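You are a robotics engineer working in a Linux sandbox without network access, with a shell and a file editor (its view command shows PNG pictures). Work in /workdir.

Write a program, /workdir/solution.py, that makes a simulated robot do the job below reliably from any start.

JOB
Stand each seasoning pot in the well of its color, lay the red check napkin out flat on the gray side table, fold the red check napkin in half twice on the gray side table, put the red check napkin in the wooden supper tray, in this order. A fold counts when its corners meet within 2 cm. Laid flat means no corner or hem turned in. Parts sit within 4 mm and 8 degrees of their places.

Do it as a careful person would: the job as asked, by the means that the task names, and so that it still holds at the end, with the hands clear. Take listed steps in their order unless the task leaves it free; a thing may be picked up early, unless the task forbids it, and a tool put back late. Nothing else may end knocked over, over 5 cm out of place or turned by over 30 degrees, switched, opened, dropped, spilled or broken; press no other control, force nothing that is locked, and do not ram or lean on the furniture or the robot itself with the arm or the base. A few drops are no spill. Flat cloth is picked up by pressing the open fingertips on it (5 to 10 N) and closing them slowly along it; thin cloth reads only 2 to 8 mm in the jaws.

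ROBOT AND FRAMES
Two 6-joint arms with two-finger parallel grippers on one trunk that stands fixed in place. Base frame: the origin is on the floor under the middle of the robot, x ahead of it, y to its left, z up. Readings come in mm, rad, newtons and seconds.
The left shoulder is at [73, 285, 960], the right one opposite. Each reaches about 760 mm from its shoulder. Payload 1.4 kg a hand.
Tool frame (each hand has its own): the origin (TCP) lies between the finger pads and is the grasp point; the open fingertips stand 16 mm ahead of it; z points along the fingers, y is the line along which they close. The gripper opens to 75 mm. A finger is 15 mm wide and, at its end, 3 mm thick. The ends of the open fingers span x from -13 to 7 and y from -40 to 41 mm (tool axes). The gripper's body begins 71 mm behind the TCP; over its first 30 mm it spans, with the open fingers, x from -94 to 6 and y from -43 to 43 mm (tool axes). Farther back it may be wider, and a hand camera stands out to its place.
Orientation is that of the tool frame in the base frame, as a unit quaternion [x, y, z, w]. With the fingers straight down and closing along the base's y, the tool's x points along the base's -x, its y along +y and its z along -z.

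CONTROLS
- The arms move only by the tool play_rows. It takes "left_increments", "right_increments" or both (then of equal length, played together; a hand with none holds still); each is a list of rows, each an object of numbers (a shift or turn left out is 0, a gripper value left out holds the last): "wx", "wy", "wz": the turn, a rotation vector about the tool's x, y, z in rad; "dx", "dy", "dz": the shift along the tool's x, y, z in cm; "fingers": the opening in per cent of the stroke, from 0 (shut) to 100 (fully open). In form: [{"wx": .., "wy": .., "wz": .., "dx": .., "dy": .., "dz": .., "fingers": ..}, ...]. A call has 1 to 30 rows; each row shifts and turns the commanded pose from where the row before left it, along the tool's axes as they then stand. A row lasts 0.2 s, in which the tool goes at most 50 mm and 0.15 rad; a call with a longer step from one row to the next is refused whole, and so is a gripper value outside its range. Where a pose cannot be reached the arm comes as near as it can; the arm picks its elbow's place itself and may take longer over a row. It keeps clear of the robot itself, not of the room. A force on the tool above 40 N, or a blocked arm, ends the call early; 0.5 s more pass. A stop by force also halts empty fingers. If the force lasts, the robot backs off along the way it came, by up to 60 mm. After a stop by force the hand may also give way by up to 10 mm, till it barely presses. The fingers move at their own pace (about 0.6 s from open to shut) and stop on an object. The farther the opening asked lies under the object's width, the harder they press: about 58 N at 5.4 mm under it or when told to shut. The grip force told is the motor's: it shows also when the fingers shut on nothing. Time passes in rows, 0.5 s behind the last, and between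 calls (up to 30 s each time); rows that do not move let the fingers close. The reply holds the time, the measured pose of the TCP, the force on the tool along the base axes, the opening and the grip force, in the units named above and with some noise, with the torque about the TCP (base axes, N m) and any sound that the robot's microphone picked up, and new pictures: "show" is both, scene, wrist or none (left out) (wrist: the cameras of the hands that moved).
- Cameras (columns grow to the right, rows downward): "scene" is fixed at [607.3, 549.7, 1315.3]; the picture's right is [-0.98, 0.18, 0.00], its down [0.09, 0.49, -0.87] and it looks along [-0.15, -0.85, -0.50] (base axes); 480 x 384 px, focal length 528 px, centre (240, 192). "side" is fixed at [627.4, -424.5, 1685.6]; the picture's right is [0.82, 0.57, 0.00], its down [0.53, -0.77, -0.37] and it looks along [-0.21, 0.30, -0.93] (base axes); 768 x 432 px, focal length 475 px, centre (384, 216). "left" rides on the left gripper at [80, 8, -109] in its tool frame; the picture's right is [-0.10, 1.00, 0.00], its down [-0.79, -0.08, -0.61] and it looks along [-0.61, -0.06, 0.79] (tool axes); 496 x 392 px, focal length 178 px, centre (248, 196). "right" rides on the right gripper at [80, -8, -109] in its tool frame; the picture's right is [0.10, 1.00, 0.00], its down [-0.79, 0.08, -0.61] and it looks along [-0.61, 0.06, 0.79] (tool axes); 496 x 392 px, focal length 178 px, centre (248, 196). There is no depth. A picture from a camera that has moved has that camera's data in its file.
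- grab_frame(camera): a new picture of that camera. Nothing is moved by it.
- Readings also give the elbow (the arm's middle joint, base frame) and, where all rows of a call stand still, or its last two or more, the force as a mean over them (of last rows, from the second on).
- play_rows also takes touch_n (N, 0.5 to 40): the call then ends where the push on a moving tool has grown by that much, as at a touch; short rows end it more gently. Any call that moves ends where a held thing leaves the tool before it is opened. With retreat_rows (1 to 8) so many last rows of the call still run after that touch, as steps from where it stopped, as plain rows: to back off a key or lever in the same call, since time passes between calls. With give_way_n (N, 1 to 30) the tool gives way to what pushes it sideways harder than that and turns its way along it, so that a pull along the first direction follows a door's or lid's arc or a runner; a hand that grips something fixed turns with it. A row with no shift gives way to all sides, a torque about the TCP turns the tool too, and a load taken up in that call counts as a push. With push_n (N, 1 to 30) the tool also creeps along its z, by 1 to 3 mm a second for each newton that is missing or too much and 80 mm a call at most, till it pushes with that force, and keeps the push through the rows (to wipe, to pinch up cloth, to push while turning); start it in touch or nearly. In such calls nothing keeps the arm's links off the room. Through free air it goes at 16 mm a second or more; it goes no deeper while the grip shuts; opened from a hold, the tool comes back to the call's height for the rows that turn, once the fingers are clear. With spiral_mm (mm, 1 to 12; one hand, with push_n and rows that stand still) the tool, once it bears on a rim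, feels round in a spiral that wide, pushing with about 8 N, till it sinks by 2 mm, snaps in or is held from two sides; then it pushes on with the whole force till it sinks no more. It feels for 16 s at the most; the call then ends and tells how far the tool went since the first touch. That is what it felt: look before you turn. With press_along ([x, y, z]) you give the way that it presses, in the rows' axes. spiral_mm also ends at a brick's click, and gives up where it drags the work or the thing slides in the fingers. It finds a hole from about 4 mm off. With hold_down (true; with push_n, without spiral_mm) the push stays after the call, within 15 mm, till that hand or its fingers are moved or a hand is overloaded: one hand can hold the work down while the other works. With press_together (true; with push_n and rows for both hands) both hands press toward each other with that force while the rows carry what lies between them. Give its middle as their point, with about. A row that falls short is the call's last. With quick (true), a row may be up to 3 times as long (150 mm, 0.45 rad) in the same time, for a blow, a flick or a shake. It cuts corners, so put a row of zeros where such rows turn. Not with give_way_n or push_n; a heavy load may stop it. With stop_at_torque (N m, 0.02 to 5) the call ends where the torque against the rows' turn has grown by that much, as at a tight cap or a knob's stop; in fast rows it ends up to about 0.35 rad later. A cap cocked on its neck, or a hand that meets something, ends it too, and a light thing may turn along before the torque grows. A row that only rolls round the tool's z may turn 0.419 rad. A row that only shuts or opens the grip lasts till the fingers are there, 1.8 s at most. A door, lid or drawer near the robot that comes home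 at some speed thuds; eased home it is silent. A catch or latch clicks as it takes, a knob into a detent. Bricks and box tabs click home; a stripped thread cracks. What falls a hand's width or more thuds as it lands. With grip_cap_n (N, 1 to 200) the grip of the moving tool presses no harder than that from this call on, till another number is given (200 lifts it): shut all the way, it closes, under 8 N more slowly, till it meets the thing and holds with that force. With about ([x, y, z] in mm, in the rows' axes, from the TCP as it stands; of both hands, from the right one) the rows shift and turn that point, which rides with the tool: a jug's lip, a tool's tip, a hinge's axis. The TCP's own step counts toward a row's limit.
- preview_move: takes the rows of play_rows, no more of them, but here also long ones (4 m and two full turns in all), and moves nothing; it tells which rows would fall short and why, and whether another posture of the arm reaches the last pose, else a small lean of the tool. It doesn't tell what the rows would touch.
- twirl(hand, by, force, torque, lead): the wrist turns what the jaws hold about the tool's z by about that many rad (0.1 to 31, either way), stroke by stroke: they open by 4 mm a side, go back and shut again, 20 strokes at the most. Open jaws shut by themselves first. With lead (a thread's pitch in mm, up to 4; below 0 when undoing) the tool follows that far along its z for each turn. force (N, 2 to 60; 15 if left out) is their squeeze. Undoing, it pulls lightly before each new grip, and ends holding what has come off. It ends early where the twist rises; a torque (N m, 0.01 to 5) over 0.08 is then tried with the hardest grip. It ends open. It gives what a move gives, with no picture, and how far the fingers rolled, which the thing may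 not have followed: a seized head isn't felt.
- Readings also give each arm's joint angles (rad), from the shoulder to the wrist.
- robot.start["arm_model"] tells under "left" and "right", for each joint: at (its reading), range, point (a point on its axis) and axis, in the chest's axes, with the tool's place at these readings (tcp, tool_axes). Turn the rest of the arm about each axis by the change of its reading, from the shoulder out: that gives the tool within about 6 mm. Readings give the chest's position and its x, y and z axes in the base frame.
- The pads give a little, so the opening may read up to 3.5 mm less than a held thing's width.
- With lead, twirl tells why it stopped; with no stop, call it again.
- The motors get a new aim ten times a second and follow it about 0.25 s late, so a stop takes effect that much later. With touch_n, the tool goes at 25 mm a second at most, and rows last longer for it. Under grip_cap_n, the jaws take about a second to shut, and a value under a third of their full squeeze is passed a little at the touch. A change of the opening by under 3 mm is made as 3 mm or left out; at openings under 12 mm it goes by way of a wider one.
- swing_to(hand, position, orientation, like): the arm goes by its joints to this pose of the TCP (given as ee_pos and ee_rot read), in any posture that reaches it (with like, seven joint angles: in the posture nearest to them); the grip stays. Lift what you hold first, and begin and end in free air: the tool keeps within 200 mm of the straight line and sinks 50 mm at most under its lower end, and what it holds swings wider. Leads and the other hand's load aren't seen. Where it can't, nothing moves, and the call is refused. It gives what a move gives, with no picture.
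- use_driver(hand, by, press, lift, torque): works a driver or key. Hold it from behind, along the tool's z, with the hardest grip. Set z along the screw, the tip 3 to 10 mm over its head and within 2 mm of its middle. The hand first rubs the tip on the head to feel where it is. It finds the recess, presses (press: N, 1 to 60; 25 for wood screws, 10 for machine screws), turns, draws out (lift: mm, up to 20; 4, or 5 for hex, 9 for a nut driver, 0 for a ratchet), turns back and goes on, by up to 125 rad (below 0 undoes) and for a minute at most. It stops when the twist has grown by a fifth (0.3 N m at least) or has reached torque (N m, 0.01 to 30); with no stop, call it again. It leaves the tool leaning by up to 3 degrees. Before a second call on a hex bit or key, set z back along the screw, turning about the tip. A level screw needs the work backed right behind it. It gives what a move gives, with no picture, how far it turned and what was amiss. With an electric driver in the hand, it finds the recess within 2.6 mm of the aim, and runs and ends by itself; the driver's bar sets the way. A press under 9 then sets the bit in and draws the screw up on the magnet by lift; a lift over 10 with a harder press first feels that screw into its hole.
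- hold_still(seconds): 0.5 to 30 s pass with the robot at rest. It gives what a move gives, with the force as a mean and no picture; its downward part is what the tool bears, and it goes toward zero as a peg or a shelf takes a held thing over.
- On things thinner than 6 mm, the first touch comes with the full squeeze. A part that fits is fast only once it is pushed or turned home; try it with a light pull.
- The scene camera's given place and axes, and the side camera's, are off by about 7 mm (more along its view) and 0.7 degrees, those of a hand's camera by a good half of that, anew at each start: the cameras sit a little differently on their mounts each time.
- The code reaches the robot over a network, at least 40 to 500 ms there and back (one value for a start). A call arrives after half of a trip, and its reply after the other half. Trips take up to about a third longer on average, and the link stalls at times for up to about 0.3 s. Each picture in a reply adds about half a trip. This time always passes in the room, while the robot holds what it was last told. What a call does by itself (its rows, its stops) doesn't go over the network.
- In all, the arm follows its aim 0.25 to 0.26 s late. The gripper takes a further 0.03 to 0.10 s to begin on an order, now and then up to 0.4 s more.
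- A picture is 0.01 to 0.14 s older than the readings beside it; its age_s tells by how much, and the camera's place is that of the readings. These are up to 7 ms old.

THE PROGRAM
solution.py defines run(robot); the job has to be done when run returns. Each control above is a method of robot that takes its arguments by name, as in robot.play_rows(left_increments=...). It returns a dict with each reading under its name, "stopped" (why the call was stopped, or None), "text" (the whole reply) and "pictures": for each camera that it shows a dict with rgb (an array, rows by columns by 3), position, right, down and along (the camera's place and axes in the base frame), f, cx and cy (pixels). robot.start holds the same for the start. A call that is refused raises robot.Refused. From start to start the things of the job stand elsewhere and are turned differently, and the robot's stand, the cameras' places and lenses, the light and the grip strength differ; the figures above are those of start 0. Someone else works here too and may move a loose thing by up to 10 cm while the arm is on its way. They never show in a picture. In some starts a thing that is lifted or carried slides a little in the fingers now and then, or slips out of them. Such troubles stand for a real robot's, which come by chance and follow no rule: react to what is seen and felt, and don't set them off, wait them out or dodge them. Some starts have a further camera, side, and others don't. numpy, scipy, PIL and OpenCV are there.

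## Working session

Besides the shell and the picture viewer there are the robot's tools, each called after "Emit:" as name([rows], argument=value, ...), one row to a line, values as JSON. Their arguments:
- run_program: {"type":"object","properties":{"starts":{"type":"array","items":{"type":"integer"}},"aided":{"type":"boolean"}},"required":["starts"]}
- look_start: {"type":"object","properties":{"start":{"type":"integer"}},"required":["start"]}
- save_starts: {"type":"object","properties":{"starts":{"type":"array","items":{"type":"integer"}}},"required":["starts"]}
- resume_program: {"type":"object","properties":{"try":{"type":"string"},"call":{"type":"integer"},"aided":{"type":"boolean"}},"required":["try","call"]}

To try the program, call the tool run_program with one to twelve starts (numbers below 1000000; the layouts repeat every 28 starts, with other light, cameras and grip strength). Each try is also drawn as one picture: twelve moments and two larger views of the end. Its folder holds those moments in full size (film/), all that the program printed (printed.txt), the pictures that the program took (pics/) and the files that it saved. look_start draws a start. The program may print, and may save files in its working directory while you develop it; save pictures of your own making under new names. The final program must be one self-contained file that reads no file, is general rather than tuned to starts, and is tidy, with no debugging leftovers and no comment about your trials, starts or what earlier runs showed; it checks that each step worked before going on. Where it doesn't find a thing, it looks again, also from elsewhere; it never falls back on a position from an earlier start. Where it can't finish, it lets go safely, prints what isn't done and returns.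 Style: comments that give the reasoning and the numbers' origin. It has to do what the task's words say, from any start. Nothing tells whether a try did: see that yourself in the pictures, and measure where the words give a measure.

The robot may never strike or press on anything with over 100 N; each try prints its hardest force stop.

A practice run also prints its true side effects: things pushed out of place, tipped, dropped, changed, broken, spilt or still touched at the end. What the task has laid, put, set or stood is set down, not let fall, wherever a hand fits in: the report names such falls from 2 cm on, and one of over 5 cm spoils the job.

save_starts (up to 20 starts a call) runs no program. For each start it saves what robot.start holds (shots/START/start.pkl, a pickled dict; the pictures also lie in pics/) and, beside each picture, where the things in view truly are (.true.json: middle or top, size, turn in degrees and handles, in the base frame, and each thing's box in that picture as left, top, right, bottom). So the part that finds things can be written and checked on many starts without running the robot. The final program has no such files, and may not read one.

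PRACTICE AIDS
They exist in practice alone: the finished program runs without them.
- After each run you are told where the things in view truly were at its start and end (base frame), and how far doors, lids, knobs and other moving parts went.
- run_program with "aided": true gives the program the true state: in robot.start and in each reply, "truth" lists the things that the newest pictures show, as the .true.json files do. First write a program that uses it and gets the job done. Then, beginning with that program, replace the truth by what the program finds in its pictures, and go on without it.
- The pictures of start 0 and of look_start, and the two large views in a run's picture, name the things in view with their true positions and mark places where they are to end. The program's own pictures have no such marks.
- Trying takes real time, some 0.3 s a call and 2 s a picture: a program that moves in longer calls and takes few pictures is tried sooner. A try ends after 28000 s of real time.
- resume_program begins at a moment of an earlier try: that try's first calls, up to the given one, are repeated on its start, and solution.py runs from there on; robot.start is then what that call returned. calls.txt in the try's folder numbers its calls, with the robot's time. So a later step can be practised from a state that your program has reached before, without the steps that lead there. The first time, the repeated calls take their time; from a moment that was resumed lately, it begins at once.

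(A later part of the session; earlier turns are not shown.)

View /workdir/runs/083_start108/film.png

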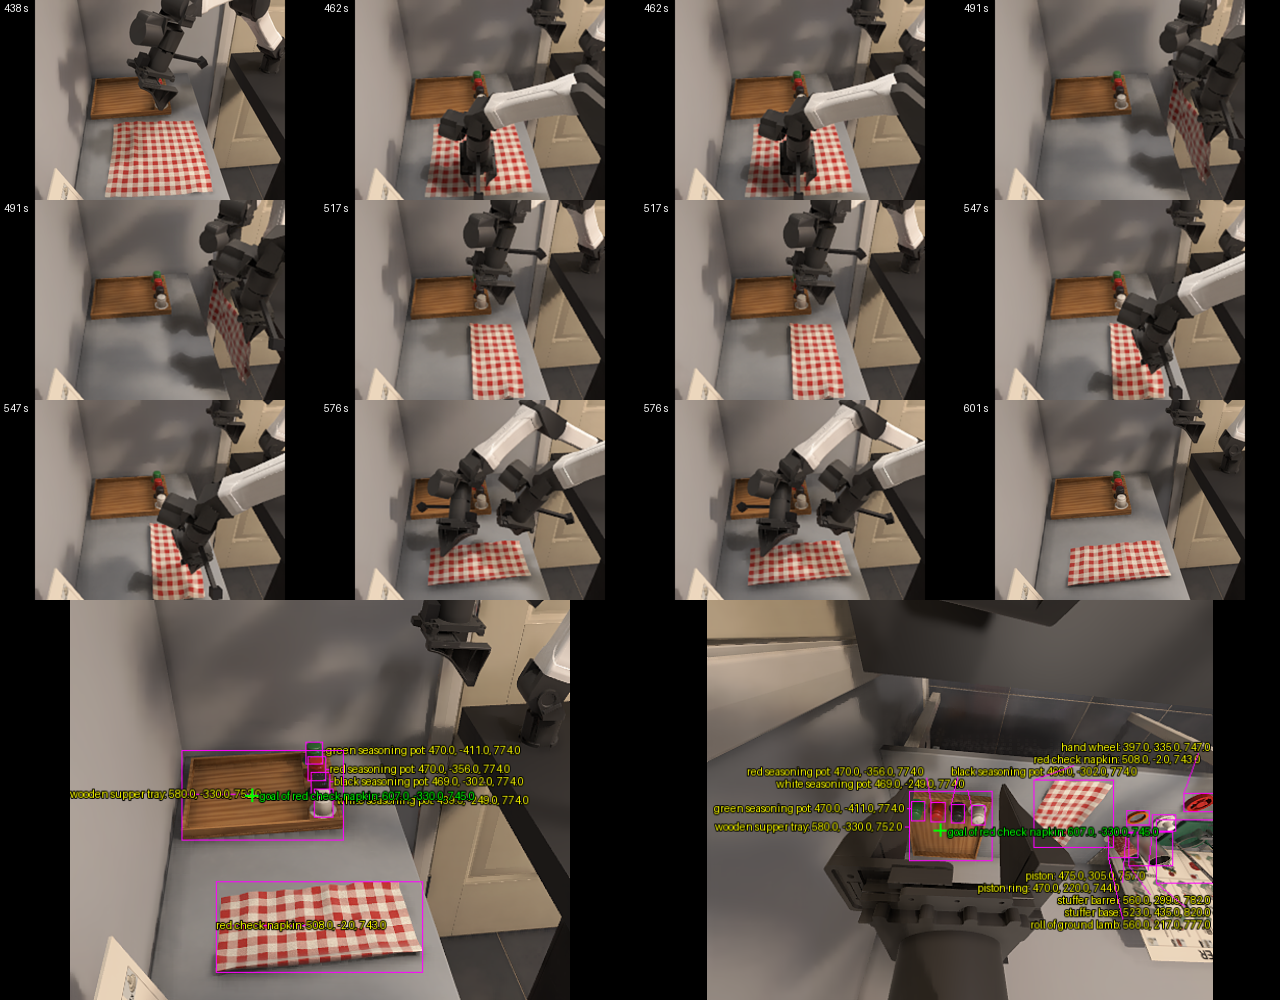

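```bash
cd /workdir && cat dev/e35.py; echo -----; cat dev/e37.py; echo -----; cat dev/cloth3.py; echo ----; cat dev/devtools.py; tail -5 runs/083_start108/calls.txt | cut -c1-200; cat dev/callof.sh dev/show.sh dev/two.sh
```

```text
CAL_RUN = '076'
def grabber(opening, newtons, kind='plain'):
    def grab(rig, hand, point, R):
        touch(rig, hand, point, R, opening, newtons)
        if kind == 'plain':
            press_cloth(rig, hand, closing(rig, hand, 0, 12), newtons)
        else:
            press_cloth(rig, hand, closing(rig, hand, 25, 12), newtons)
            p = tip(rig, hand); rows = closing(rig, hand, 0, 5); up = 10 * UP @ rig.tool(hand)[1] / 10 / len(rows)
            rig.play({hand: [dict(r, dx=up[0], dy=up[1], dz=up[2]) for r in rows]})
        rig.move({hand: [tip_pose(tip(rig, hand) + 8 * UP, R)]}, step=10)
        LOG('   pinched', tip(rig, hand) - point, 'w', rig.opening(hand), 't', rig.reading['t'])
        return holds_cloth(rig, hand)
    return grab
def first_fold(rig, sight):
    patch = sight.patches[0]
    middle, left, _ = grid_frame(patch, 90)
    tips = {hand: at(patch.around(middle + SIDE[hand] * 8 * left)[0], CLOTH_Z) for hand in SIDE}
    line = bearing(tips["left"] - tips["right"])
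    laying = best(Laying(rig, tips, line, 180 - line, place(rig.room, [x, y + 74 * s, CLOTH_Z]), 90 * s) for x in (-85,) for y in (330, 380) for s in (1, -1))
    return bool(laying) and laying.run(sight, pinch)
def second_fold(rig, sight, grab, half=3.5, lead=180):
    patch = sight.patches[0]
    middle, left, _ = grid_frame(patch, 90)
    tips = {hand: at(patch.around(middle + SIDE[hand] * half * left)[0], CLOTH_Z + 1) for hand in SIDE}
    line = bearing(tips["left"] - tips["right"]); y = within(rig.room, tips['left'] + tips['right'] - rig.room * [1, 1, 0])[1] / 2
    LOG('FOLD2', patch.lines(), [within(rig.room, p)[:2] for p in tips.values()])
    y = within(rig.room, (tips['left'] + tips['right']) / 2)[1]
    laying = best(Laying(rig, tips, line, 90 - line, place(rig.room, [x, y, CLOTH_Z]), lead) for x in ((-200, -170) if lead else (-80,)))
    return bool(laying) and laying.run(sight, grab)
def run(robot):
    rig = dev_start(robot); hist = []
    opening, newtons, kind, half, lead = NEXT(eval(open('/workdir/cache/specs').read()))
    hist.append((opening, newtons, kind, half, lead))
    try:
        sight = survey_cloth(rig); NAP(rig, 'begin')
        if rig.open > 0.7:
            first_fold(rig, sight); sight = survey_cloth(rig); hist.append(CORN(rig, 'fold1')[:2])
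        second_fold(rig, sight, grabber(opening, newtons, kind), half, lead); sight = survey_cloth(rig); hist.append(CORN(rig, 'fold2'))
    except Trouble as e: LOG('TROUBLE', e); hist.append(str(e))
    print(*hist)
-----
CAL_RUN = '076'
def RT(hand, lean, tilt):   # closing along x; tilt>0: fingers point to +x
    return rot_y(-np.radians(tilt)) @ aim(-90 * SIDE[hand], lean)
def run(robot):
    rig = dev_start(robot)
    sp = NEXT(eval(open('/workdir/cache/specs').read())); LOG(sp)
    c = TRUE(rig) + [3, 0, 0]; order = np.argsort(c[:, 0]); near = c[order[:2]]
    X = np.array([1., 0, 0]); Y = np.array([0, 1., 0]); P = {}; L = 33
    E = {'left': at([near[:, 0].max(), near[:, 1].min() - 14], CLOTH_Z), 'right': at([near[:, 0].mean(), c[order[2:], 1].mean() - 122], CLOTH_Z)}
    for hand in SIDE:
        P[hand] = edge_pinch(rig, hand, E[hand], X, RT(hand, L, 0), sp['bite'], 8)
    DEBUG_LOOK(rig, 'bitten')
    follow(rig, [{h: tip_pose(P[h] + dx * X + z * UP, RT(h, L, 0)) for h in SIDE} for dx, z in ((0, 40), (-5, 90), (-10, 130))], step=15)
    DEBUG_LOOK(rig, 'up'); c = TRUE(rig) + [3, 0, 0]; far = c[order[2:]].mean(0)
    T = {h: at([far[0] - sp['short'], P[h][1]], CLOTH_Z) for h in SIDE}
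    way = [{h: tip_pose(T[h] + dx * X + (z + sp['z']) * UP, RT(h, L, sp['tilt'] * s)) for h in SIDE} for dx, z, s in ((-80, 112, .3), (-45, 88, .6), (-15, 50, 1), (0, 0, 1))]
    follow(rig, way, step=15)
    for h in SIDE: rig.settle(h, way[-1][h], 1.5)
    DEBUG_LOOK(rig, 'over'); LOG('   tips', [within(rig.room, tip(rig, h)) for h in SIDE])
    for h in SIDE: rig.look(h)
    for opening, dx, dz in sp['release']:
        n = 5; o0 = {h: rig.opening(h) for h in SIDE}; rows = {}
        for h in SIDE:
            d = (dx * X + dz * UP) @ rig.tool(h)[1] / 10 / n
            rows[h] = [dict(dx=d[0], dy=d[1], dz=d[2], fingers=o / .75) for o in np.linspace(max(o0[h], min(opening, 12)), opening, n)]
        rig.play(rows); DEBUG_LOOK(rig, 'step')
        for h in SIDE: rig.look(h)
    rig.rise(SIDE, 50); 
    for h in SIDE: rig.look(h)
    rig.look('scene'); print(sp, CORN(rig, 'done'))
-----


def W(rig, x, y, z): return place(rig.room, [x, y, z])
def NAP(rig, tag=''):
    t = {t['name']: t for t in LAST_TRUTH[0] or [] if 'centre' in t}.get('red check napkin')
    if t is None: LOG('   NAP', tag, None); return
    c = np.array(t['own_corners'], float); rig.corners = c; rig.open = t.get('lies_open') or 0
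    LOG('NAP', tag, 'view', _n[0], (c - at(rig.room, 0)).round().astype(int).tolist(), t.get('lies_open'), t.get('top_z'), 'sides', np.linalg.norm(c - np.roll(c, 1, 0), axis=1).round().astype(int).tolist(), 't', rig.reading['t'], 'real', round(time.time() - T0), 'call', _calls[0])
    return c
def DEBUG_LOOK(rig, tag):
    rig.look('scene'); NAP(rig, tag)
_calls = [0]
def dev_start(robot):
    rig = dev_rig(robot)
    if robot.start['t'] == 0:
        try: seat_pots(rig)
        except Trouble as e: print('POTS', e)
        rig.park('right')
        pickle.dump((rig.cal.state, rig.cal.cov, rig.fixed), open(f'/workdir/cache/{START}.pkl', 'wb'))
    rig.handled = None; rig.grip({'right': 75}, grip_cap_n=200)
    LOG('CLOTH'); return rig

def CORN(rig, tag):
    c = NAP(rig, tag)
    if c is None: return 'none'
    D = np.linalg.norm(c[:, None] - c[None], axis=2); d = np.sort(D[np.triu_indices(4, 1)])
    return d.round().astype(int).tolist()
def FLAT(rig):
    c = rig.corners
    return rig.open > 0.95 and np.linalg.norm(c - np.roll(c, 1, 0), axis=1).min() > 281
def NEXT(specs):
    f = '/workdir/cache/counter'; k = int(open(f).read()); open(f, 'w').write(str(k + 1)); LOG('SPEC', k); return specs[k % len(specs)]
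def TRUE(rig, hand='scene'):
    g = rig.robot.grab_frame(camera=hand)
    return np.array([t for t in g['truth'] if t['name'] == 'red check napkin'][0]['own_corners'], float)
def edge_pinch(rig, hand, edge, inw, R, d, newtons):
    opening = d + 14
    p = edge + (d - opening / 2) * inw
    rig.travel(hand, tip_pose(p + 50 * UP, R), opening=opening)
    touch(rig, hand, p, R, opening, newtons)
    s = np.sign(R[:, 1] @ inw); n = 4
    press_cloth(rig, hand, [{"fingers": f / .75, 'dy': s * opening / n / 20} for f in np.linspace(opening, 0, n + 1)[1:]], newtons)
    p = at(tip(rig, hand), CLOTH_Z); rig.move({hand: [tip_pose(p + 8 * UP, R)]}, step=10)
    LOG('   edge', hand, rig.opening(hand), p - edge); rig.look(hand)
    return p
----


# ---- development only
import pickle, time, os, json
np.set_printoptions(precision=1, suppress=True, linewidth=170)
T0 = time.time()
def save_cal(rig): pickle.dump((rig.cal.state, rig.cal.cov, rig.fixed), open('cal.pkl', 'wb'))
import re
START = int(re.search(r'start(\d+)', os.getcwd()).group(1))
CAL_RUN = None
def dev_rig(robot):
    if robot.start['t'] == 0:
        rig = Rig(robot); rig.calibrate(); save_cal(rig)
        pickle.dump((rig.cal.state, rig.cal.cov, rig.fixed), open(f'/workdir/cache/{START}.pkl', 'wb'))
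        return rig
    state, cov, fixed = pickle.load(open(f'/workdir/runs/{CAL_RUN}_start{START}/cal.pkl' if CAL_RUN else f'/workdir/cache/{START}.pkl', 'rb'))
    robot.start['pictures'] = {n: None for n in fixed}
    rig = Rig(robot); rig.cal.state, rig.cal.cov = state, cov; rig.room = rig.cal.tray.copy()
    rig.pots = {c: well_top(rig, c) for c in COLOURS}
    return rig
_look = Rig.look
_n = [0]
def _dev_look(self, name):
    g = self.robot.grab_frame(camera=name)
    view = View(name, g['pictures'][name], self.reading)
    self.cal.pose_view(view)
    if name in SIDE: view.hide_hand(view.tool, view.opening)
    _n[0] += 1; LAST_TRUTH[0] = g.get('truth')
    os.makedirs('views', exist_ok=True)
    pickle.dump(dict(name=name, picture=g['pictures'][name], reading={k: v for k, v in self.reading.items() if k not in ('pictures', 'truth', 'arm_model')}, camera=view.camera, tool=getattr(view, 'tool', None),
                     tools={h: self.tool(h) for h in SIDE}, truth=g.get('truth'), tray=self.cal.tray.copy()), open(f'views/{_n[0]:03d}_{name}.pkl', 'wb'))
    return view
Rig.look = _dev_look
_logf = open('log.txt', 'a')
def LOG(*a): print(*a, file=_logf, flush=True)
def ANGLES(R):
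    d = R @ [0, 1, 0]; return int(round(np.degrees(np.arctan2(-d[0], d[1])))), int(round(np.degrees(np.arccos(-R[2, 2]))))
def DEBUG_HOVER(rig, colour, hover, foot):
    v = rig.look('right'); T = {t['name']: t for t in LAST_TRUTH[0] or [] if 'centre' in t}
    if colour + ' seasoning pot' in T and 'wooden supper tray' in T:
        W = np.array(T['wooden supper tray']['centre'][:2]) + WELLS[COLOURS.index(colour), :2]; P = T[colour + ' seasoning pot']
        p, R = rig.tool('right')
        LOG('hover', colour, 'true off', np.array(P['centre']) - at(W, 797.5), 'tilt', P['tilt'], 'tray', rig.cal.tray[:2] - T['wooden supper tray']['centre'][:2])
LAST_TRUTH = [None]
_play = Rig.play
def _dev_play(self, rows, **o):
    r = _play(self, rows, **o)
    if r: LOG('   STOP', list(rows), r[:90], self.reading['t'])
    if re.search('short|reach|itself|other', self.reading['text']): LOG('   TEXT', [l[:200] for l in self.reading['text'].split('\n') if re.search('short|reach|itself|other', l)])
    snd = [l for l in self.reading['text'].split('\n') if 'sound' in l or 'heard' in l or 'thud' in l]
    if snd: LOG('   SOUND', snd, self.reading['t'])
    return r
Rig.play = _dev_play
366 596.3 s play_rows
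367 596.4 s grab_frame
368 597.8 s play_rows
369 598.0 s grab_frame
370 601.0 s play_rows
#!/bin/bash
# callof.sh rundir tag : the call at which this NAP line was written
t=$(grep "^NAP $2 " /workdir/runs/$1/log.txt | tail -1 | sed 's/.* t \([0-9.]*\) .*/\1/')
grep -A4 -E "[ =]$t" /workdir/runs/$1/calls.txt | head -6 | cut -c1-110
#!/bin/bash
# show.sh N [regex for close-ups]: logs and pictures of the last N runs
cd /workdir; rs=$(ls -d runs/* | tail -$1 | xargs -n1 basename | paste -sd,)
date; for d in ${rs//,/ }; do echo $d; cut -c1-${W:-150} runs/$d/log.txt | grep -v -E "^(CLOTH|NAP end)" | grep -E "${G:-.}"; done
cd dev; python3 seq.py $rs "${S:-.}"
if [ -n "$2" ]; then mv ../v.png ../v1.png; python3 cu.py $rs "$2"; python3 -c "
import cv2,numpy as np
a,b=cv2.imread('../v1.png'),cv2.imread('../v.png');w=max(a.shape[1],b.shape[1]);cv2.imwrite('../v.png',np.vstack([np.pad(x,((0,0),(0,w-x.shape[1]),(0,0))) for x in (a,b)]))"; fi
#!/bin/bash
cd /workdir; rs=$(ls -d runs/* | tail -$1 | xargs -n1 basename); date
for d in $rs; do cut -c1-${W:-100} runs/$d/log.txt | grep -E "${G:-NAP|edge|TROUBLE|STOP|tips}" | sed 's/view [0-9]* //; s/\]\].*/]]/'; echo; done
cd dev; python3 - $rs <<'P'
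import subprocess,sys,cv2,numpy as np
ims=[]
for r in sys.argv[1:]:
    for h in ('left','right'):
        subprocess.run(['python3','cu.py',r,h]);ims.append(cv2.imread('../v.png'))
w=max(i.shape[1] for i in ims);cv2.imwrite('../v.png',cv2.resize(np.vstack([np.pad(x,((0,0),(0,w-x.shape[1]),(0,0))) for x in ims]),None,fx=.85,fy=.85,interpolation=cv2.INTER_AREA))
P
```

```bash
cd /workdir && cat src/10_geometry.py src/40_rig.py
```

```text
import re
from functools import partial

import cv2
import numpy as np
from scipy.spatial.transform import Rotation

# ---------------------------------------------------------------- dimensions
# All lengths are in mm. The sizes of the things were measured once, in pictures of them.
TABLE_Z = 740.0
TRAY_HALF = np.array([144.0, 114.0])   # outside; the wells are at the -x end
TRAY_RIM_Z, TRAY_FLOOR_Z, RING_Z = 764.0, 745.0, 762.0
BAY, BAY_HALF = np.array([27.0, 0, TRAY_FLOOR_Z]), np.array([109.0, 106.0])   # the compartment beside the wells
RING_RADIUS = 24.5
WELLS = np.array([[-111.2, (k - 1.5) * 54.33, RING_Z] for k in range(4)])
POT_RADIUS, POT_HEIGHT = 17.0, 57.0
# The tray stands in a corner of the room. In its frame: the wall behind it (x), the wall to its
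# right (y), and the front, right side and top of boxes round other people's things and their leaning
# card on the table's left.
WALLS = (164.0, -170.0)
NEIGHBOURS = ((-250, 513, 750), (-45, 522, 810), (-135, 598, 830), (-135, 690, 905), (50, 535, 1100))

# The arms, from robot.start["arm_model"]; its third joint is fixed and is left out.
SIDE = {"left": 1, "right": -1}
JOINT_MIN = np.array([-2.58, -1.535, 0.45, -1.535, 0.035, -2.059])   # 0.45: elbow nearly straight
JOINT_MAX = np.array([2.58, 2.059, 3.054, 1.535, 3.106, 2.059])
UPPER_ARM, FOREARM, WRIST_LINK = 264.0, np.array([245.0, 0, 60]), 74.0
WRIST_TO_TCP = np.array([-44.0, 0, -166.3])
DOWN = np.diag([-1.0, 1, -1])          # fingers straight down, closing along y
UP = np.array([0.0, 0, 1])
OTHER = {"left": "right", "right": "left"}
TRUNK_X, TRUNK_Z = 150.0, 1030.0       # a hand behind and below these meets the robot's trunk


class Trouble(Exception):
    """A step cannot be done as planned."""


# ------------------------------------------------------------------ geometry
def rot(v):
    return cv2.Rodrigues(np.asarray(v, float))[0]


def rotvec(R):
    return Rotation.from_matrix(R).as_rotvec()


def rot_x(a):
    return rot([a, 0, 0])


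def rot_y(a):
    return rot([0, a, 0])


def rot_z(a):
    return rot([0, 0, a])


def unit(v):
    v = np.asarray(v, float)
    return v / (np.linalg.norm(v, axis=-1, keepdims=True) + 1e-9)


def ramp(x, zero, one):
    return np.clip((x - zero) / (one - zero), 0, 1)


def at(xy, z):
    return np.array([xy[0], xy[1], z], float)


def wrap(degrees):
    return (degrees + 180) % 360 - 180


def towards(degrees):
    return np.array([np.cos(np.radians(degrees)), np.sin(np.radians(degrees)), 0])


def bearing(d):
    return np.degrees(np.arctan2(d[1], d[0]))


def aim(heading, lean=0.0):
    """Tool orientation with a level closing line: the fingers lean from straight down
    towards `heading` (both in degrees), and the camera is on the side they lean away from."""
    return rot_z(np.radians(heading)) @ rot_y(-np.radians(lean)) @ DOWN


def arm_base(hand):
    return np.array([60.0, 300.0 * SIDE[hand], 960.0])


def outward(hand, point):
    return unit(at(point - arm_base(hand), 0))


def forward(hand, q):
    """TCP position and orientation, and the places of shoulder, elbow and the two wrist joints."""
    s = -SIDE[hand]
    R = rot_z(s * q[0])
    joints = [arm_base(hand) + 20 * R[:, 0]]
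    for turn, link in ((q[1], UPPER_ARM * UP), (q[2] - np.pi / 2, FOREARM),
                       (q[3] - np.pi / 2, -WRIST_LINK * UP)):
        R = R @ rot_y(turn)
        joints.append(joints[-1] + R @ link)
    R = R @ rot_x(-s * (q[4] - np.pi / 2)) @ rot_z(-s * q[5])
    return joints[-1] + R @ WRIST_TO_TCP, R @ DOWN, np.array(joints)


def posture(hand, p, R):
    """Joint angles of the elbow-up posture, which are NaN where the arm is too short, and the
    places of the elbow and the two wrist joints. Here and below, poses may be stacked."""
    s = -SIDE[hand]
    M = R @ DOWN
    palm = p - M @ WRIST_TO_TCP
    x, y, z = np.moveaxis(palm - arm_base(hand), -1, 0)
    out = unit(np.stack([x, y, 0 * x], -1))
    along, across = (np.einsum("...i,...ij->j...", axis, M) for axis in (out, np.cross(UP, out)))
    pitch = np.arctan2(along[2], M[..., 2, 2])
    r, z = np.hypot(x, y) - 20 + WRIST_LINK * np.sin(pitch), z + WRIST_LINK * np.cos(pitch)
    a, b, c = UPPER_ARM, np.linalg.norm(FOREARM), np.hypot(r, z)
    shoulder = np.arctan2(r, z) - np.arccos(np.clip((a * a + c * c - b * b) / (2 * a * c), -1, 1))
    elbow = np.arccos(np.clip((c * c - a * a - b * b) / (2 * a * b), -1, 1)) + np.arctan2(FOREARM[2], FOREARM[0])
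    q = np.stack([s * np.arctan2(y, x), shoulder, elbow, pitch - shoulder - elbow + np.pi,
                  np.pi / 2 + s * np.arcsin(np.clip(across[2], -1, 1)), -s * np.arctan2(across[0], across[1])], -1)

    def link(length, angle):
        return length * (np.sin(angle)[..., None] * out + np.cos(angle)[..., None] * UP)

    places = arm_base(hand) + 20 * out + link(UPPER_ARM, shoulder), palm + link(WRIST_LINK, pitch), palm
    return np.where(((50 < c) & (c < a + b))[..., None], q, np.nan), places


def inverse(hand, p, R):
    q = posture(hand, p, R)[0]
    return None if np.isnan(q[0]) else q


HOME_JOINTS = inverse("right", np.array([290.0, -285, 980]), DOWN)


def between(a, b, t):
    """The pose at fraction t of the straight way from pose a to pose b."""
    return a[0] + t * (b[0] - a[0]), a[1] @ rot(t * rotvec(a[1].T @ b[1]))


def finger_hull(sign, opening):
    """Corners of one wedge-shaped finger in the tool frame."""
    half = opening / 2
    return np.array([[7, half, 16], [7, half + 3, 16], [-13, half, 16], [-13, half + 3, 16],
                     [7, half, -65], [7, half + 29, -58], [-94, half, -71],
                     [-94, half + 7, -71]]) * [1, sign, 1]


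HAND_BODY = np.array([[x, y, z] for x, z in ((-94, -68), (8, -68), (0, -130)) for y in (-56, 56)], float)


FINGER_POINTS = 32


def carried(pose, points):
    """Points of the tool frame in the base frame."""
    return pose[0][..., None, :] + points @ np.swapaxes(pose[1], -1, -2)


def hand_points(hand, pose, opening):
    """Points that outline the fingers (the first FINGER_POINTS their ends), the body, the camera and the wrist."""
    hulls = np.array([finger_hull(1, opening), finger_hull(-1, opening)])
    fingers = (hulls[:, :4] + np.linspace(0, 1, 9)[:, None, None, None] * (hulls[:, 4:] - hulls[:, :4])).reshape(-1, 3)
    rail = [[-96, y, -54] for y in (-45, -15, 15, 45)]
    camera = [[x, y + 8 * SIDE[hand], z] for x, z in ((70, -85), (108, -110), (85, -150)) for y in (-25, 0, 25)]
    # A motor stands out from the wrist by 95 mm, away from the shoulder.
    palm = pose[0] - pose[1] @ DOWN @ WRIST_TO_TCP
    out = unit((palm - arm_base(hand)) * [1, 1, 0])
    motor = [palm + x * out + y * np.cross(UP, out) for x, y in ((95, -30), (95, 30), (0, -45), (0, 45))]
    return np.concatenate([carried(pose, np.vstack([fingers, HAND_BODY, rail, camera])), np.stack(motor, -2)], -2)


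def arm_balls(hand, pose):
    """Balls (rows of x, y, z, radius) that enclose the fingers, the hand's body, its camera, the wrist
    and the forearm, with the margin that the robot itself keeps between its arms."""
    elbow, wrist, palm = posture(hand, *pose)[1]
    parts = np.array([[-3, 0, 0, 24], [-22, 0, -32, 44], [-66, 24, -78, 46], [-66, -24, -78, 46], [-20, 24, -85, 46],
                      [-20, -24, -85, 46], [-44, 0, -150, 58], [82, 8 * SIDE[hand], -115, 46]], float)
    motor = palm + 62 * unit((palm - arm_base(hand)) * [1, 1, 0])
    links = np.stack([motor] + [wrist + t * (elbow - wrist) for t in (0, 0.25, 0.5, 0.75, 1)], -2)
    centres = np.concatenate([carried(pose, parts[:, :3]), links], -2)
    return np.concatenate([centres, 0 * centres[..., :1] + np.r_[parts[:, 3], [46] * 6][:, None]], -1)


def gap_between(a, b):
    """The least gap between two sets of balls; leading axes are broadcast."""
    a, b = a[..., :, None, :], b[..., None, :, :]
    return (np.linalg.norm(a[..., :3] - b[..., :3], axis=-1) - a[..., 3] - b[..., 3]).min((-1, -2))


# -------------------------------------------------------------------- motion
def increments(poses):
    """The rows that lead from each of these poses to the next."""
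    steps = [np.r_[R0.T @ (p1 - p0) / 10, rotvec(R0.T @ R1)] for (p0, R0), (p1, R1) in zip(poses, poses[1:])]
    return [dict(zip(("dx", "dy", "dz", "wx", "wy", "wz"), step.tolist())) for step in steps]


class Rig:
    """Both arms, commanded by true poses: (position, rotation) pairs in the base frame."""

    def __init__(self, robot):
        self.robot, self.reading = robot, robot.start
        self.command = {hand: read_pose(self.reading, hand) for hand in SIDE}
        self.touched = {}   # hand: its height when a stop or a push last shifted its command
        self.fixed = [name for name in robot.start["pictures"] if name not in SIDE]
        self.cal = Calibration(np.zeros(3), self.fixed + list(SIDE))
        self.room = None   # the tray's frame at the start, which tells where the walls are
        self.pots = {}   # colour: middle of the cap, for the pots that stand somewhere
        self.dice = np.random.default_rng(0)
        self.handled = None   # the colour of the pot that the fingers are meant to touch

    def joints(self, hand):
        return np.delete(self.reading[hand + "_joint angles"], 2)

    def tool(self, hand):
        """Where the hand is."""
        return self.cal.true_tool(hand, self.joints(hand), read_pose(self.reading, hand))

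    def goal(self, hand):
        """Where the hand was last told to be."""
        q = inverse(hand, *self.command[hand])
        return self.cal.true_tool(hand, self.joints(hand) if q is None else q, self.command[hand])

    def opening(self, hand):
        return self.reading[hand + "_gripper_width"]

    def clearance(self, hand, pose, opening=75.0, ignore=None, trunk=True):
        """The least gap between the hand and the trunk or the room, pots included and the table's top left out."""
        points = hand_points(hand, pose, opening)
        x, y, z = np.moveaxis(points, -1, 0)
        u, v, _ = np.moveaxis(within(self.room, points), -1, 0)
        gaps = [WALLS[0] - u, v - WALLS[1]] + trunk * [np.maximum(x - TRUNK_X, z - TRUNK_Z)]
        gaps += [np.max([front - u, right - v, z - top], 0) for front, right, top in NEIGHBOURS]
        gaps += [np.maximum(np.hypot(x - cap[0], y - cap[1]) - POT_RADIUS, z - cap[2] - CAP_RISE)
                 for colour, cap in self.pots.items() if colour != ignore]
        return np.min(gaps, (0, -1))

    def slack(self, hand, pose):
        """How far (rad) the arm stays from its joints' limits in this pose; below 0 out of reach."""
        q = self.cal.read_joints(hand, pose)
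        return -1.0 if q is None else min((q - JOINT_MIN).min(), (JOINT_MAX - q).min())

    def play(self, rows, **options):
        """Play rows for one or both hands; returns why they stopped early, or None."""
        self.reading = self.robot.play_rows(**{hand + "_increments": r for hand, r in rows.items()}, **options)
        lost = self.reading["stopped"] or "push_n" in options or "out of reach" in self.reading["text"]
        for hand in rows:
            p, R = self.command[hand]
            for row in rows[hand]:
                p = p + R @ [10 * row.get(k, 0) for k in ("dx", "dy", "dz")]
                R = R @ rot([row.get(k, 0) for k in ("wx", "wy", "wz")])
            self.command[hand] = p, R
            # A stop or a push shifts the command by an unknown amount. The reading stands in
            # for it, and does so well once the hand has come free of what it touched.
            height = self.tool(hand)[0][2]
            if lost or height > self.touched.get(hand, np.inf) + 8:
                self.command[hand] = read_pose(self.reading, hand)
                self.touched[hand] = height if lost else np.inf
        return self.reading["stopped"]

    def told(self, hand, pose):
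        """What to ask for so that the hand truly gets this pose."""
        q = self.cal.read_joints(hand, pose)
        if q is None:
            raise Trouble(f"the {hand} hand does not reach {pose[0].round()}")
        return forward(hand, q)[:2]

    def allows(self, paths):
        """Whether the robot itself finds that its arms get through these poses and past each other."""
        try:
            text = self.robot.preview_move(**{
                hand + "_increments": increments([self.command[hand]] + [self.told(hand, pose) for pose in poses])
                for hand, poses in paths.items()})["text"]
        except (Trouble, self.robot.Refused) as e:
            LOG('   PREVIEW refused', e)
            return False
        if 'every row' not in text: LOG('   PREVIEW', text[:200])
        return "other arm" not in text and all(float(mm) < 20 for mm in re.findall(r"short by ([\d.]+)", text))

    def move(self, paths, step=40.0, opening=None, **options):
        """Go along straight lines through lists of poses, one list for each hand that moves,
        by `step` mm a row at the most. Returns why the move stopped early, or None."""
        paths = {hand: [self.goal(hand)] + poses for hand, poses in paths.items()}
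        counts = np.max([[1 + int(max(np.linalg.norm(p1 - p0) / step, np.linalg.norm(rotvec(R0.T @ R1)) / min(0.13, step / 120)))
                          for (p0, R0), (p1, R1) in zip(poses, poses[1:])] for poses in paths.values()], 0)
        rows = {}
        for hand, poses in paths.items():
            fine = [between(a, b, (i + 1) / count) for a, b, count in zip(poses, poses[1:], counts) for i in range(count)]
            # The robot keeps clear of itself, but it does not know the room.
            stack = tuple(np.array(part) for part in zip(poses[0], *fine))
            gaps = self.clearance(hand, stack, self.opening(hand) if opening is None else opening, self.handled, trunk=False)
            if gaps.min() < min(0, gaps[0]) - 3:
                raise Trouble(f"the {hand} hand has no way to {poses[-1][0].round()}")
            rows[hand] = increments([self.command[hand]] + [self.told(hand, pose) for pose in fine])
            if opening is not None:
                rows[hand][0]["fingers"] = opening / 0.75
        for first in range(0, counts.sum(), 30):
            if self.play({hand: r[first:first + 30] for hand, r in rows.items()}, **options):
                return self.reading["stopped"]
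        return None

    def go(self, paths, **options):
        """A move through free air, where nothing should stop it."""
        stopped = self.move(paths, **options)
        if stopped:
            raise Trouble(stopped)

    def grip(self, openings, **options):
        self.play({hand: [{"fingers": mm / 0.75}] for hand, mm in openings.items()}, **options)

    def look(self, name):
        """A new picture, placed by the calibration, with the hands masked out."""
        view = View(name, self.robot.grab_frame(camera=name)["pictures"][name], self.reading)
        self.cal.pose_view(view)
        if name in SIDE:
            view.hide_hand(view.tool, view.opening)
        return view

    def travel(self, hand, pose, opening=None, step=40.0):
        """Go from one pose above all things to another, by the roomiest of a few ways."""
        start = self.goal(hand)
        floor = min(start[0][2], pose[0][2])
        hub = np.array([330.0, 240 * SIDE[hand], max(floor, 930)])
        out, back = [(p - 110 * outward(hand, p) + 20 * UP, R) for p, R in (start, pose)]
        ways = [[pose], [(pose[0], start[1]), pose], [(start[0], pose[1]), pose], [back, pose], [out, pose],
                [out, back, pose], [(hub, start[1]), (hub, pose[1]), pose]]
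        q0, q1 = inverse(hand, *start), inverse(hand, *pose)
        if q0 is not None and q1 is not None:
            arc = [forward(hand, q)[:2] for q in np.linspace(q0, q1, int(abs(q1 - q0).max() / 0.25) + 2)[1:-1]]
            ways.append([(at(p, max(p[2], floor)), R) for p, R in arc] + [pose])
        other = arm_balls(OTHER[hand], self.goal(OTHER[hand]))

        def gap(pose):
            return min(self.clearance(hand, pose, self.opening(hand)), gap_between(arm_balls(hand, pose), other) + 10)

        enough = min(20, gap(start) - 2, gap(pose) - 2)

        def room(way):
            poses = [between(a, b, t) for a, b in zip([start] + way, way) for t in np.linspace(0, 1, 4 + 12 // len(way))[1:]]
            if min(self.slack(hand, pose) for pose in poses) < 0:
                return -np.inf
            return min([enough] + [gap(pose) for pose in poses])

        rooms = [room(way) for way in ways]
        for k in np.argsort(-np.array(rooms), kind="stable"):
            # A way with ample room needs no second opinion.
            if rooms[k] >= 20 or self.allows({hand: ways[k]}):
                return self.go({hand: ways[k]}, opening=opening, step=step)
        raise Trouble(f"the {hand} hand has no way to {pose[0].round()}")

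    def settle(self, hand, pose, tolerance=0.8):
        """The soft joints come to rest a little off their command; move it until they don't."""
        for _ in range(3):
            miss = pose[0] - self.tool(hand)[0]
            if np.linalg.norm(miss) > tolerance:
                self.go({hand: [(self.goal(hand)[0] + miss, pose[1])]}, step=10)

    def rise(self, hands, mm, **options):
        self.go({hand: [(self.goal(hand)[0] + mm * UP, self.goal(hand)[1])] for hand in hands}, **options)

    def press(self, hand, rows, newtons, **options):
        """Press straight down, however the hand leans."""
        return self.play({hand: rows}, push_n=newtons, press_along=(-self.tool(hand)[1][2]).tolist(), **options)

    def park(self, hand):
        """High up in front of its own shoulder, out of the other hand's way."""
        self.travel(hand, (np.array([215.0, 320 * SIDE[hand], 1000]), aim(0, 5)))

    def park_both(self):
        """The hand that is nearer to the trunk may be in the other one's way."""
        first, second = sorted(SIDE, key=lambda hand: self.tool(hand)[0][0])
        try:
            self.park(first)
        except Trouble:
            first, second = second, first
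            self.park(first)
        self.park(second)

    def look_from(self, hand, pose):
        self.travel(hand, pose)
        return self.look(hand)

    def vantage(self, hand, target, height, heading, lean, tilt=0.0):
        """A pose with the TCP at `height` from which the camera sees `target` just above the
        fingertips. It leans further if the arm is too short, and stands further ahead if the trunk
        is in the way. None if there is no such pose."""
        for more, ahead in [(5 * k, 0) for k in range(9)] + [(0, 20 * k) for k in range(1, 8)]:
            R = aim(heading, lean + more) @ rot_x(np.radians(tilt))
            sight = R @ [-0.33, 0, 0.94]
            camera = R @ [80, 0, -109]
            p = target + sight * (height + camera[2] - target[2]) / sight[2] - camera + [ahead, 0, 0]
            if self.slack(hand, (p, R)) > 0.1 and self.clearance(hand, (p, R)) > 25:
                return p, R
        return None

    def calibrate(self):
        """Find the tray, then look at it with each hand from several sides. Returns the pictures."""
        views = [View(name, picture, self.reading) for name, picture in self.robot.start["pictures"].items()]
        tray = find_tray(views)
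        if tray is None:
            raise Trouble("the tray is not to be seen")
        self.cal.state[:3] = tray
        for view in views:
            if view.name in self.fixed:
                self.cal.see_tray(view, rough=True)
        self.room = self.cal.tray.copy()
        self.park("left")
        tours = {"right": [(-110, 0, 960, 0, 10, 0), (-90, 30, 900, -40, 5, 10), (-100, 60, 940, -30, 15, -10),
                           (-140, 20, 880, 15, 0, -8), (-80, 90, 960, 10, 15, 12)],
                 "left": [(-70, 60, 960, -70, 30, 0), (-90, 60, 900, -45, 35, 12), (-60, 80, 920, -90, 30, -15),
                          (-60, 70, 990, -60, 40, 0), (-70, 90, 880, -65, 25, 5)]}
        seen = []
        for hand, tour in tours.items():
            poses = [self.vantage(hand, place(self.cal.tray, [x, y, 750]), *angles) for x, y, *angles in tour]
            views = [self.look_from(hand, pose) for pose in poses if pose]
            self.cal.see_fingertips(views)
            fits = 0
            for view in views + views[:2]:
                view.free[:] = 1
                self.cal.pose_view(view)
                view.hide_hand(view.tool, view.opening)
                fits += self.cal.see_tray(view, rough=fits < 2)
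            if fits < 2:
                raise Trouble(f"the {hand} hand's camera does not find the tray")
            self.park(hand)
            seen += views
        self.room = self.cal.tray.copy()
        return seen
```

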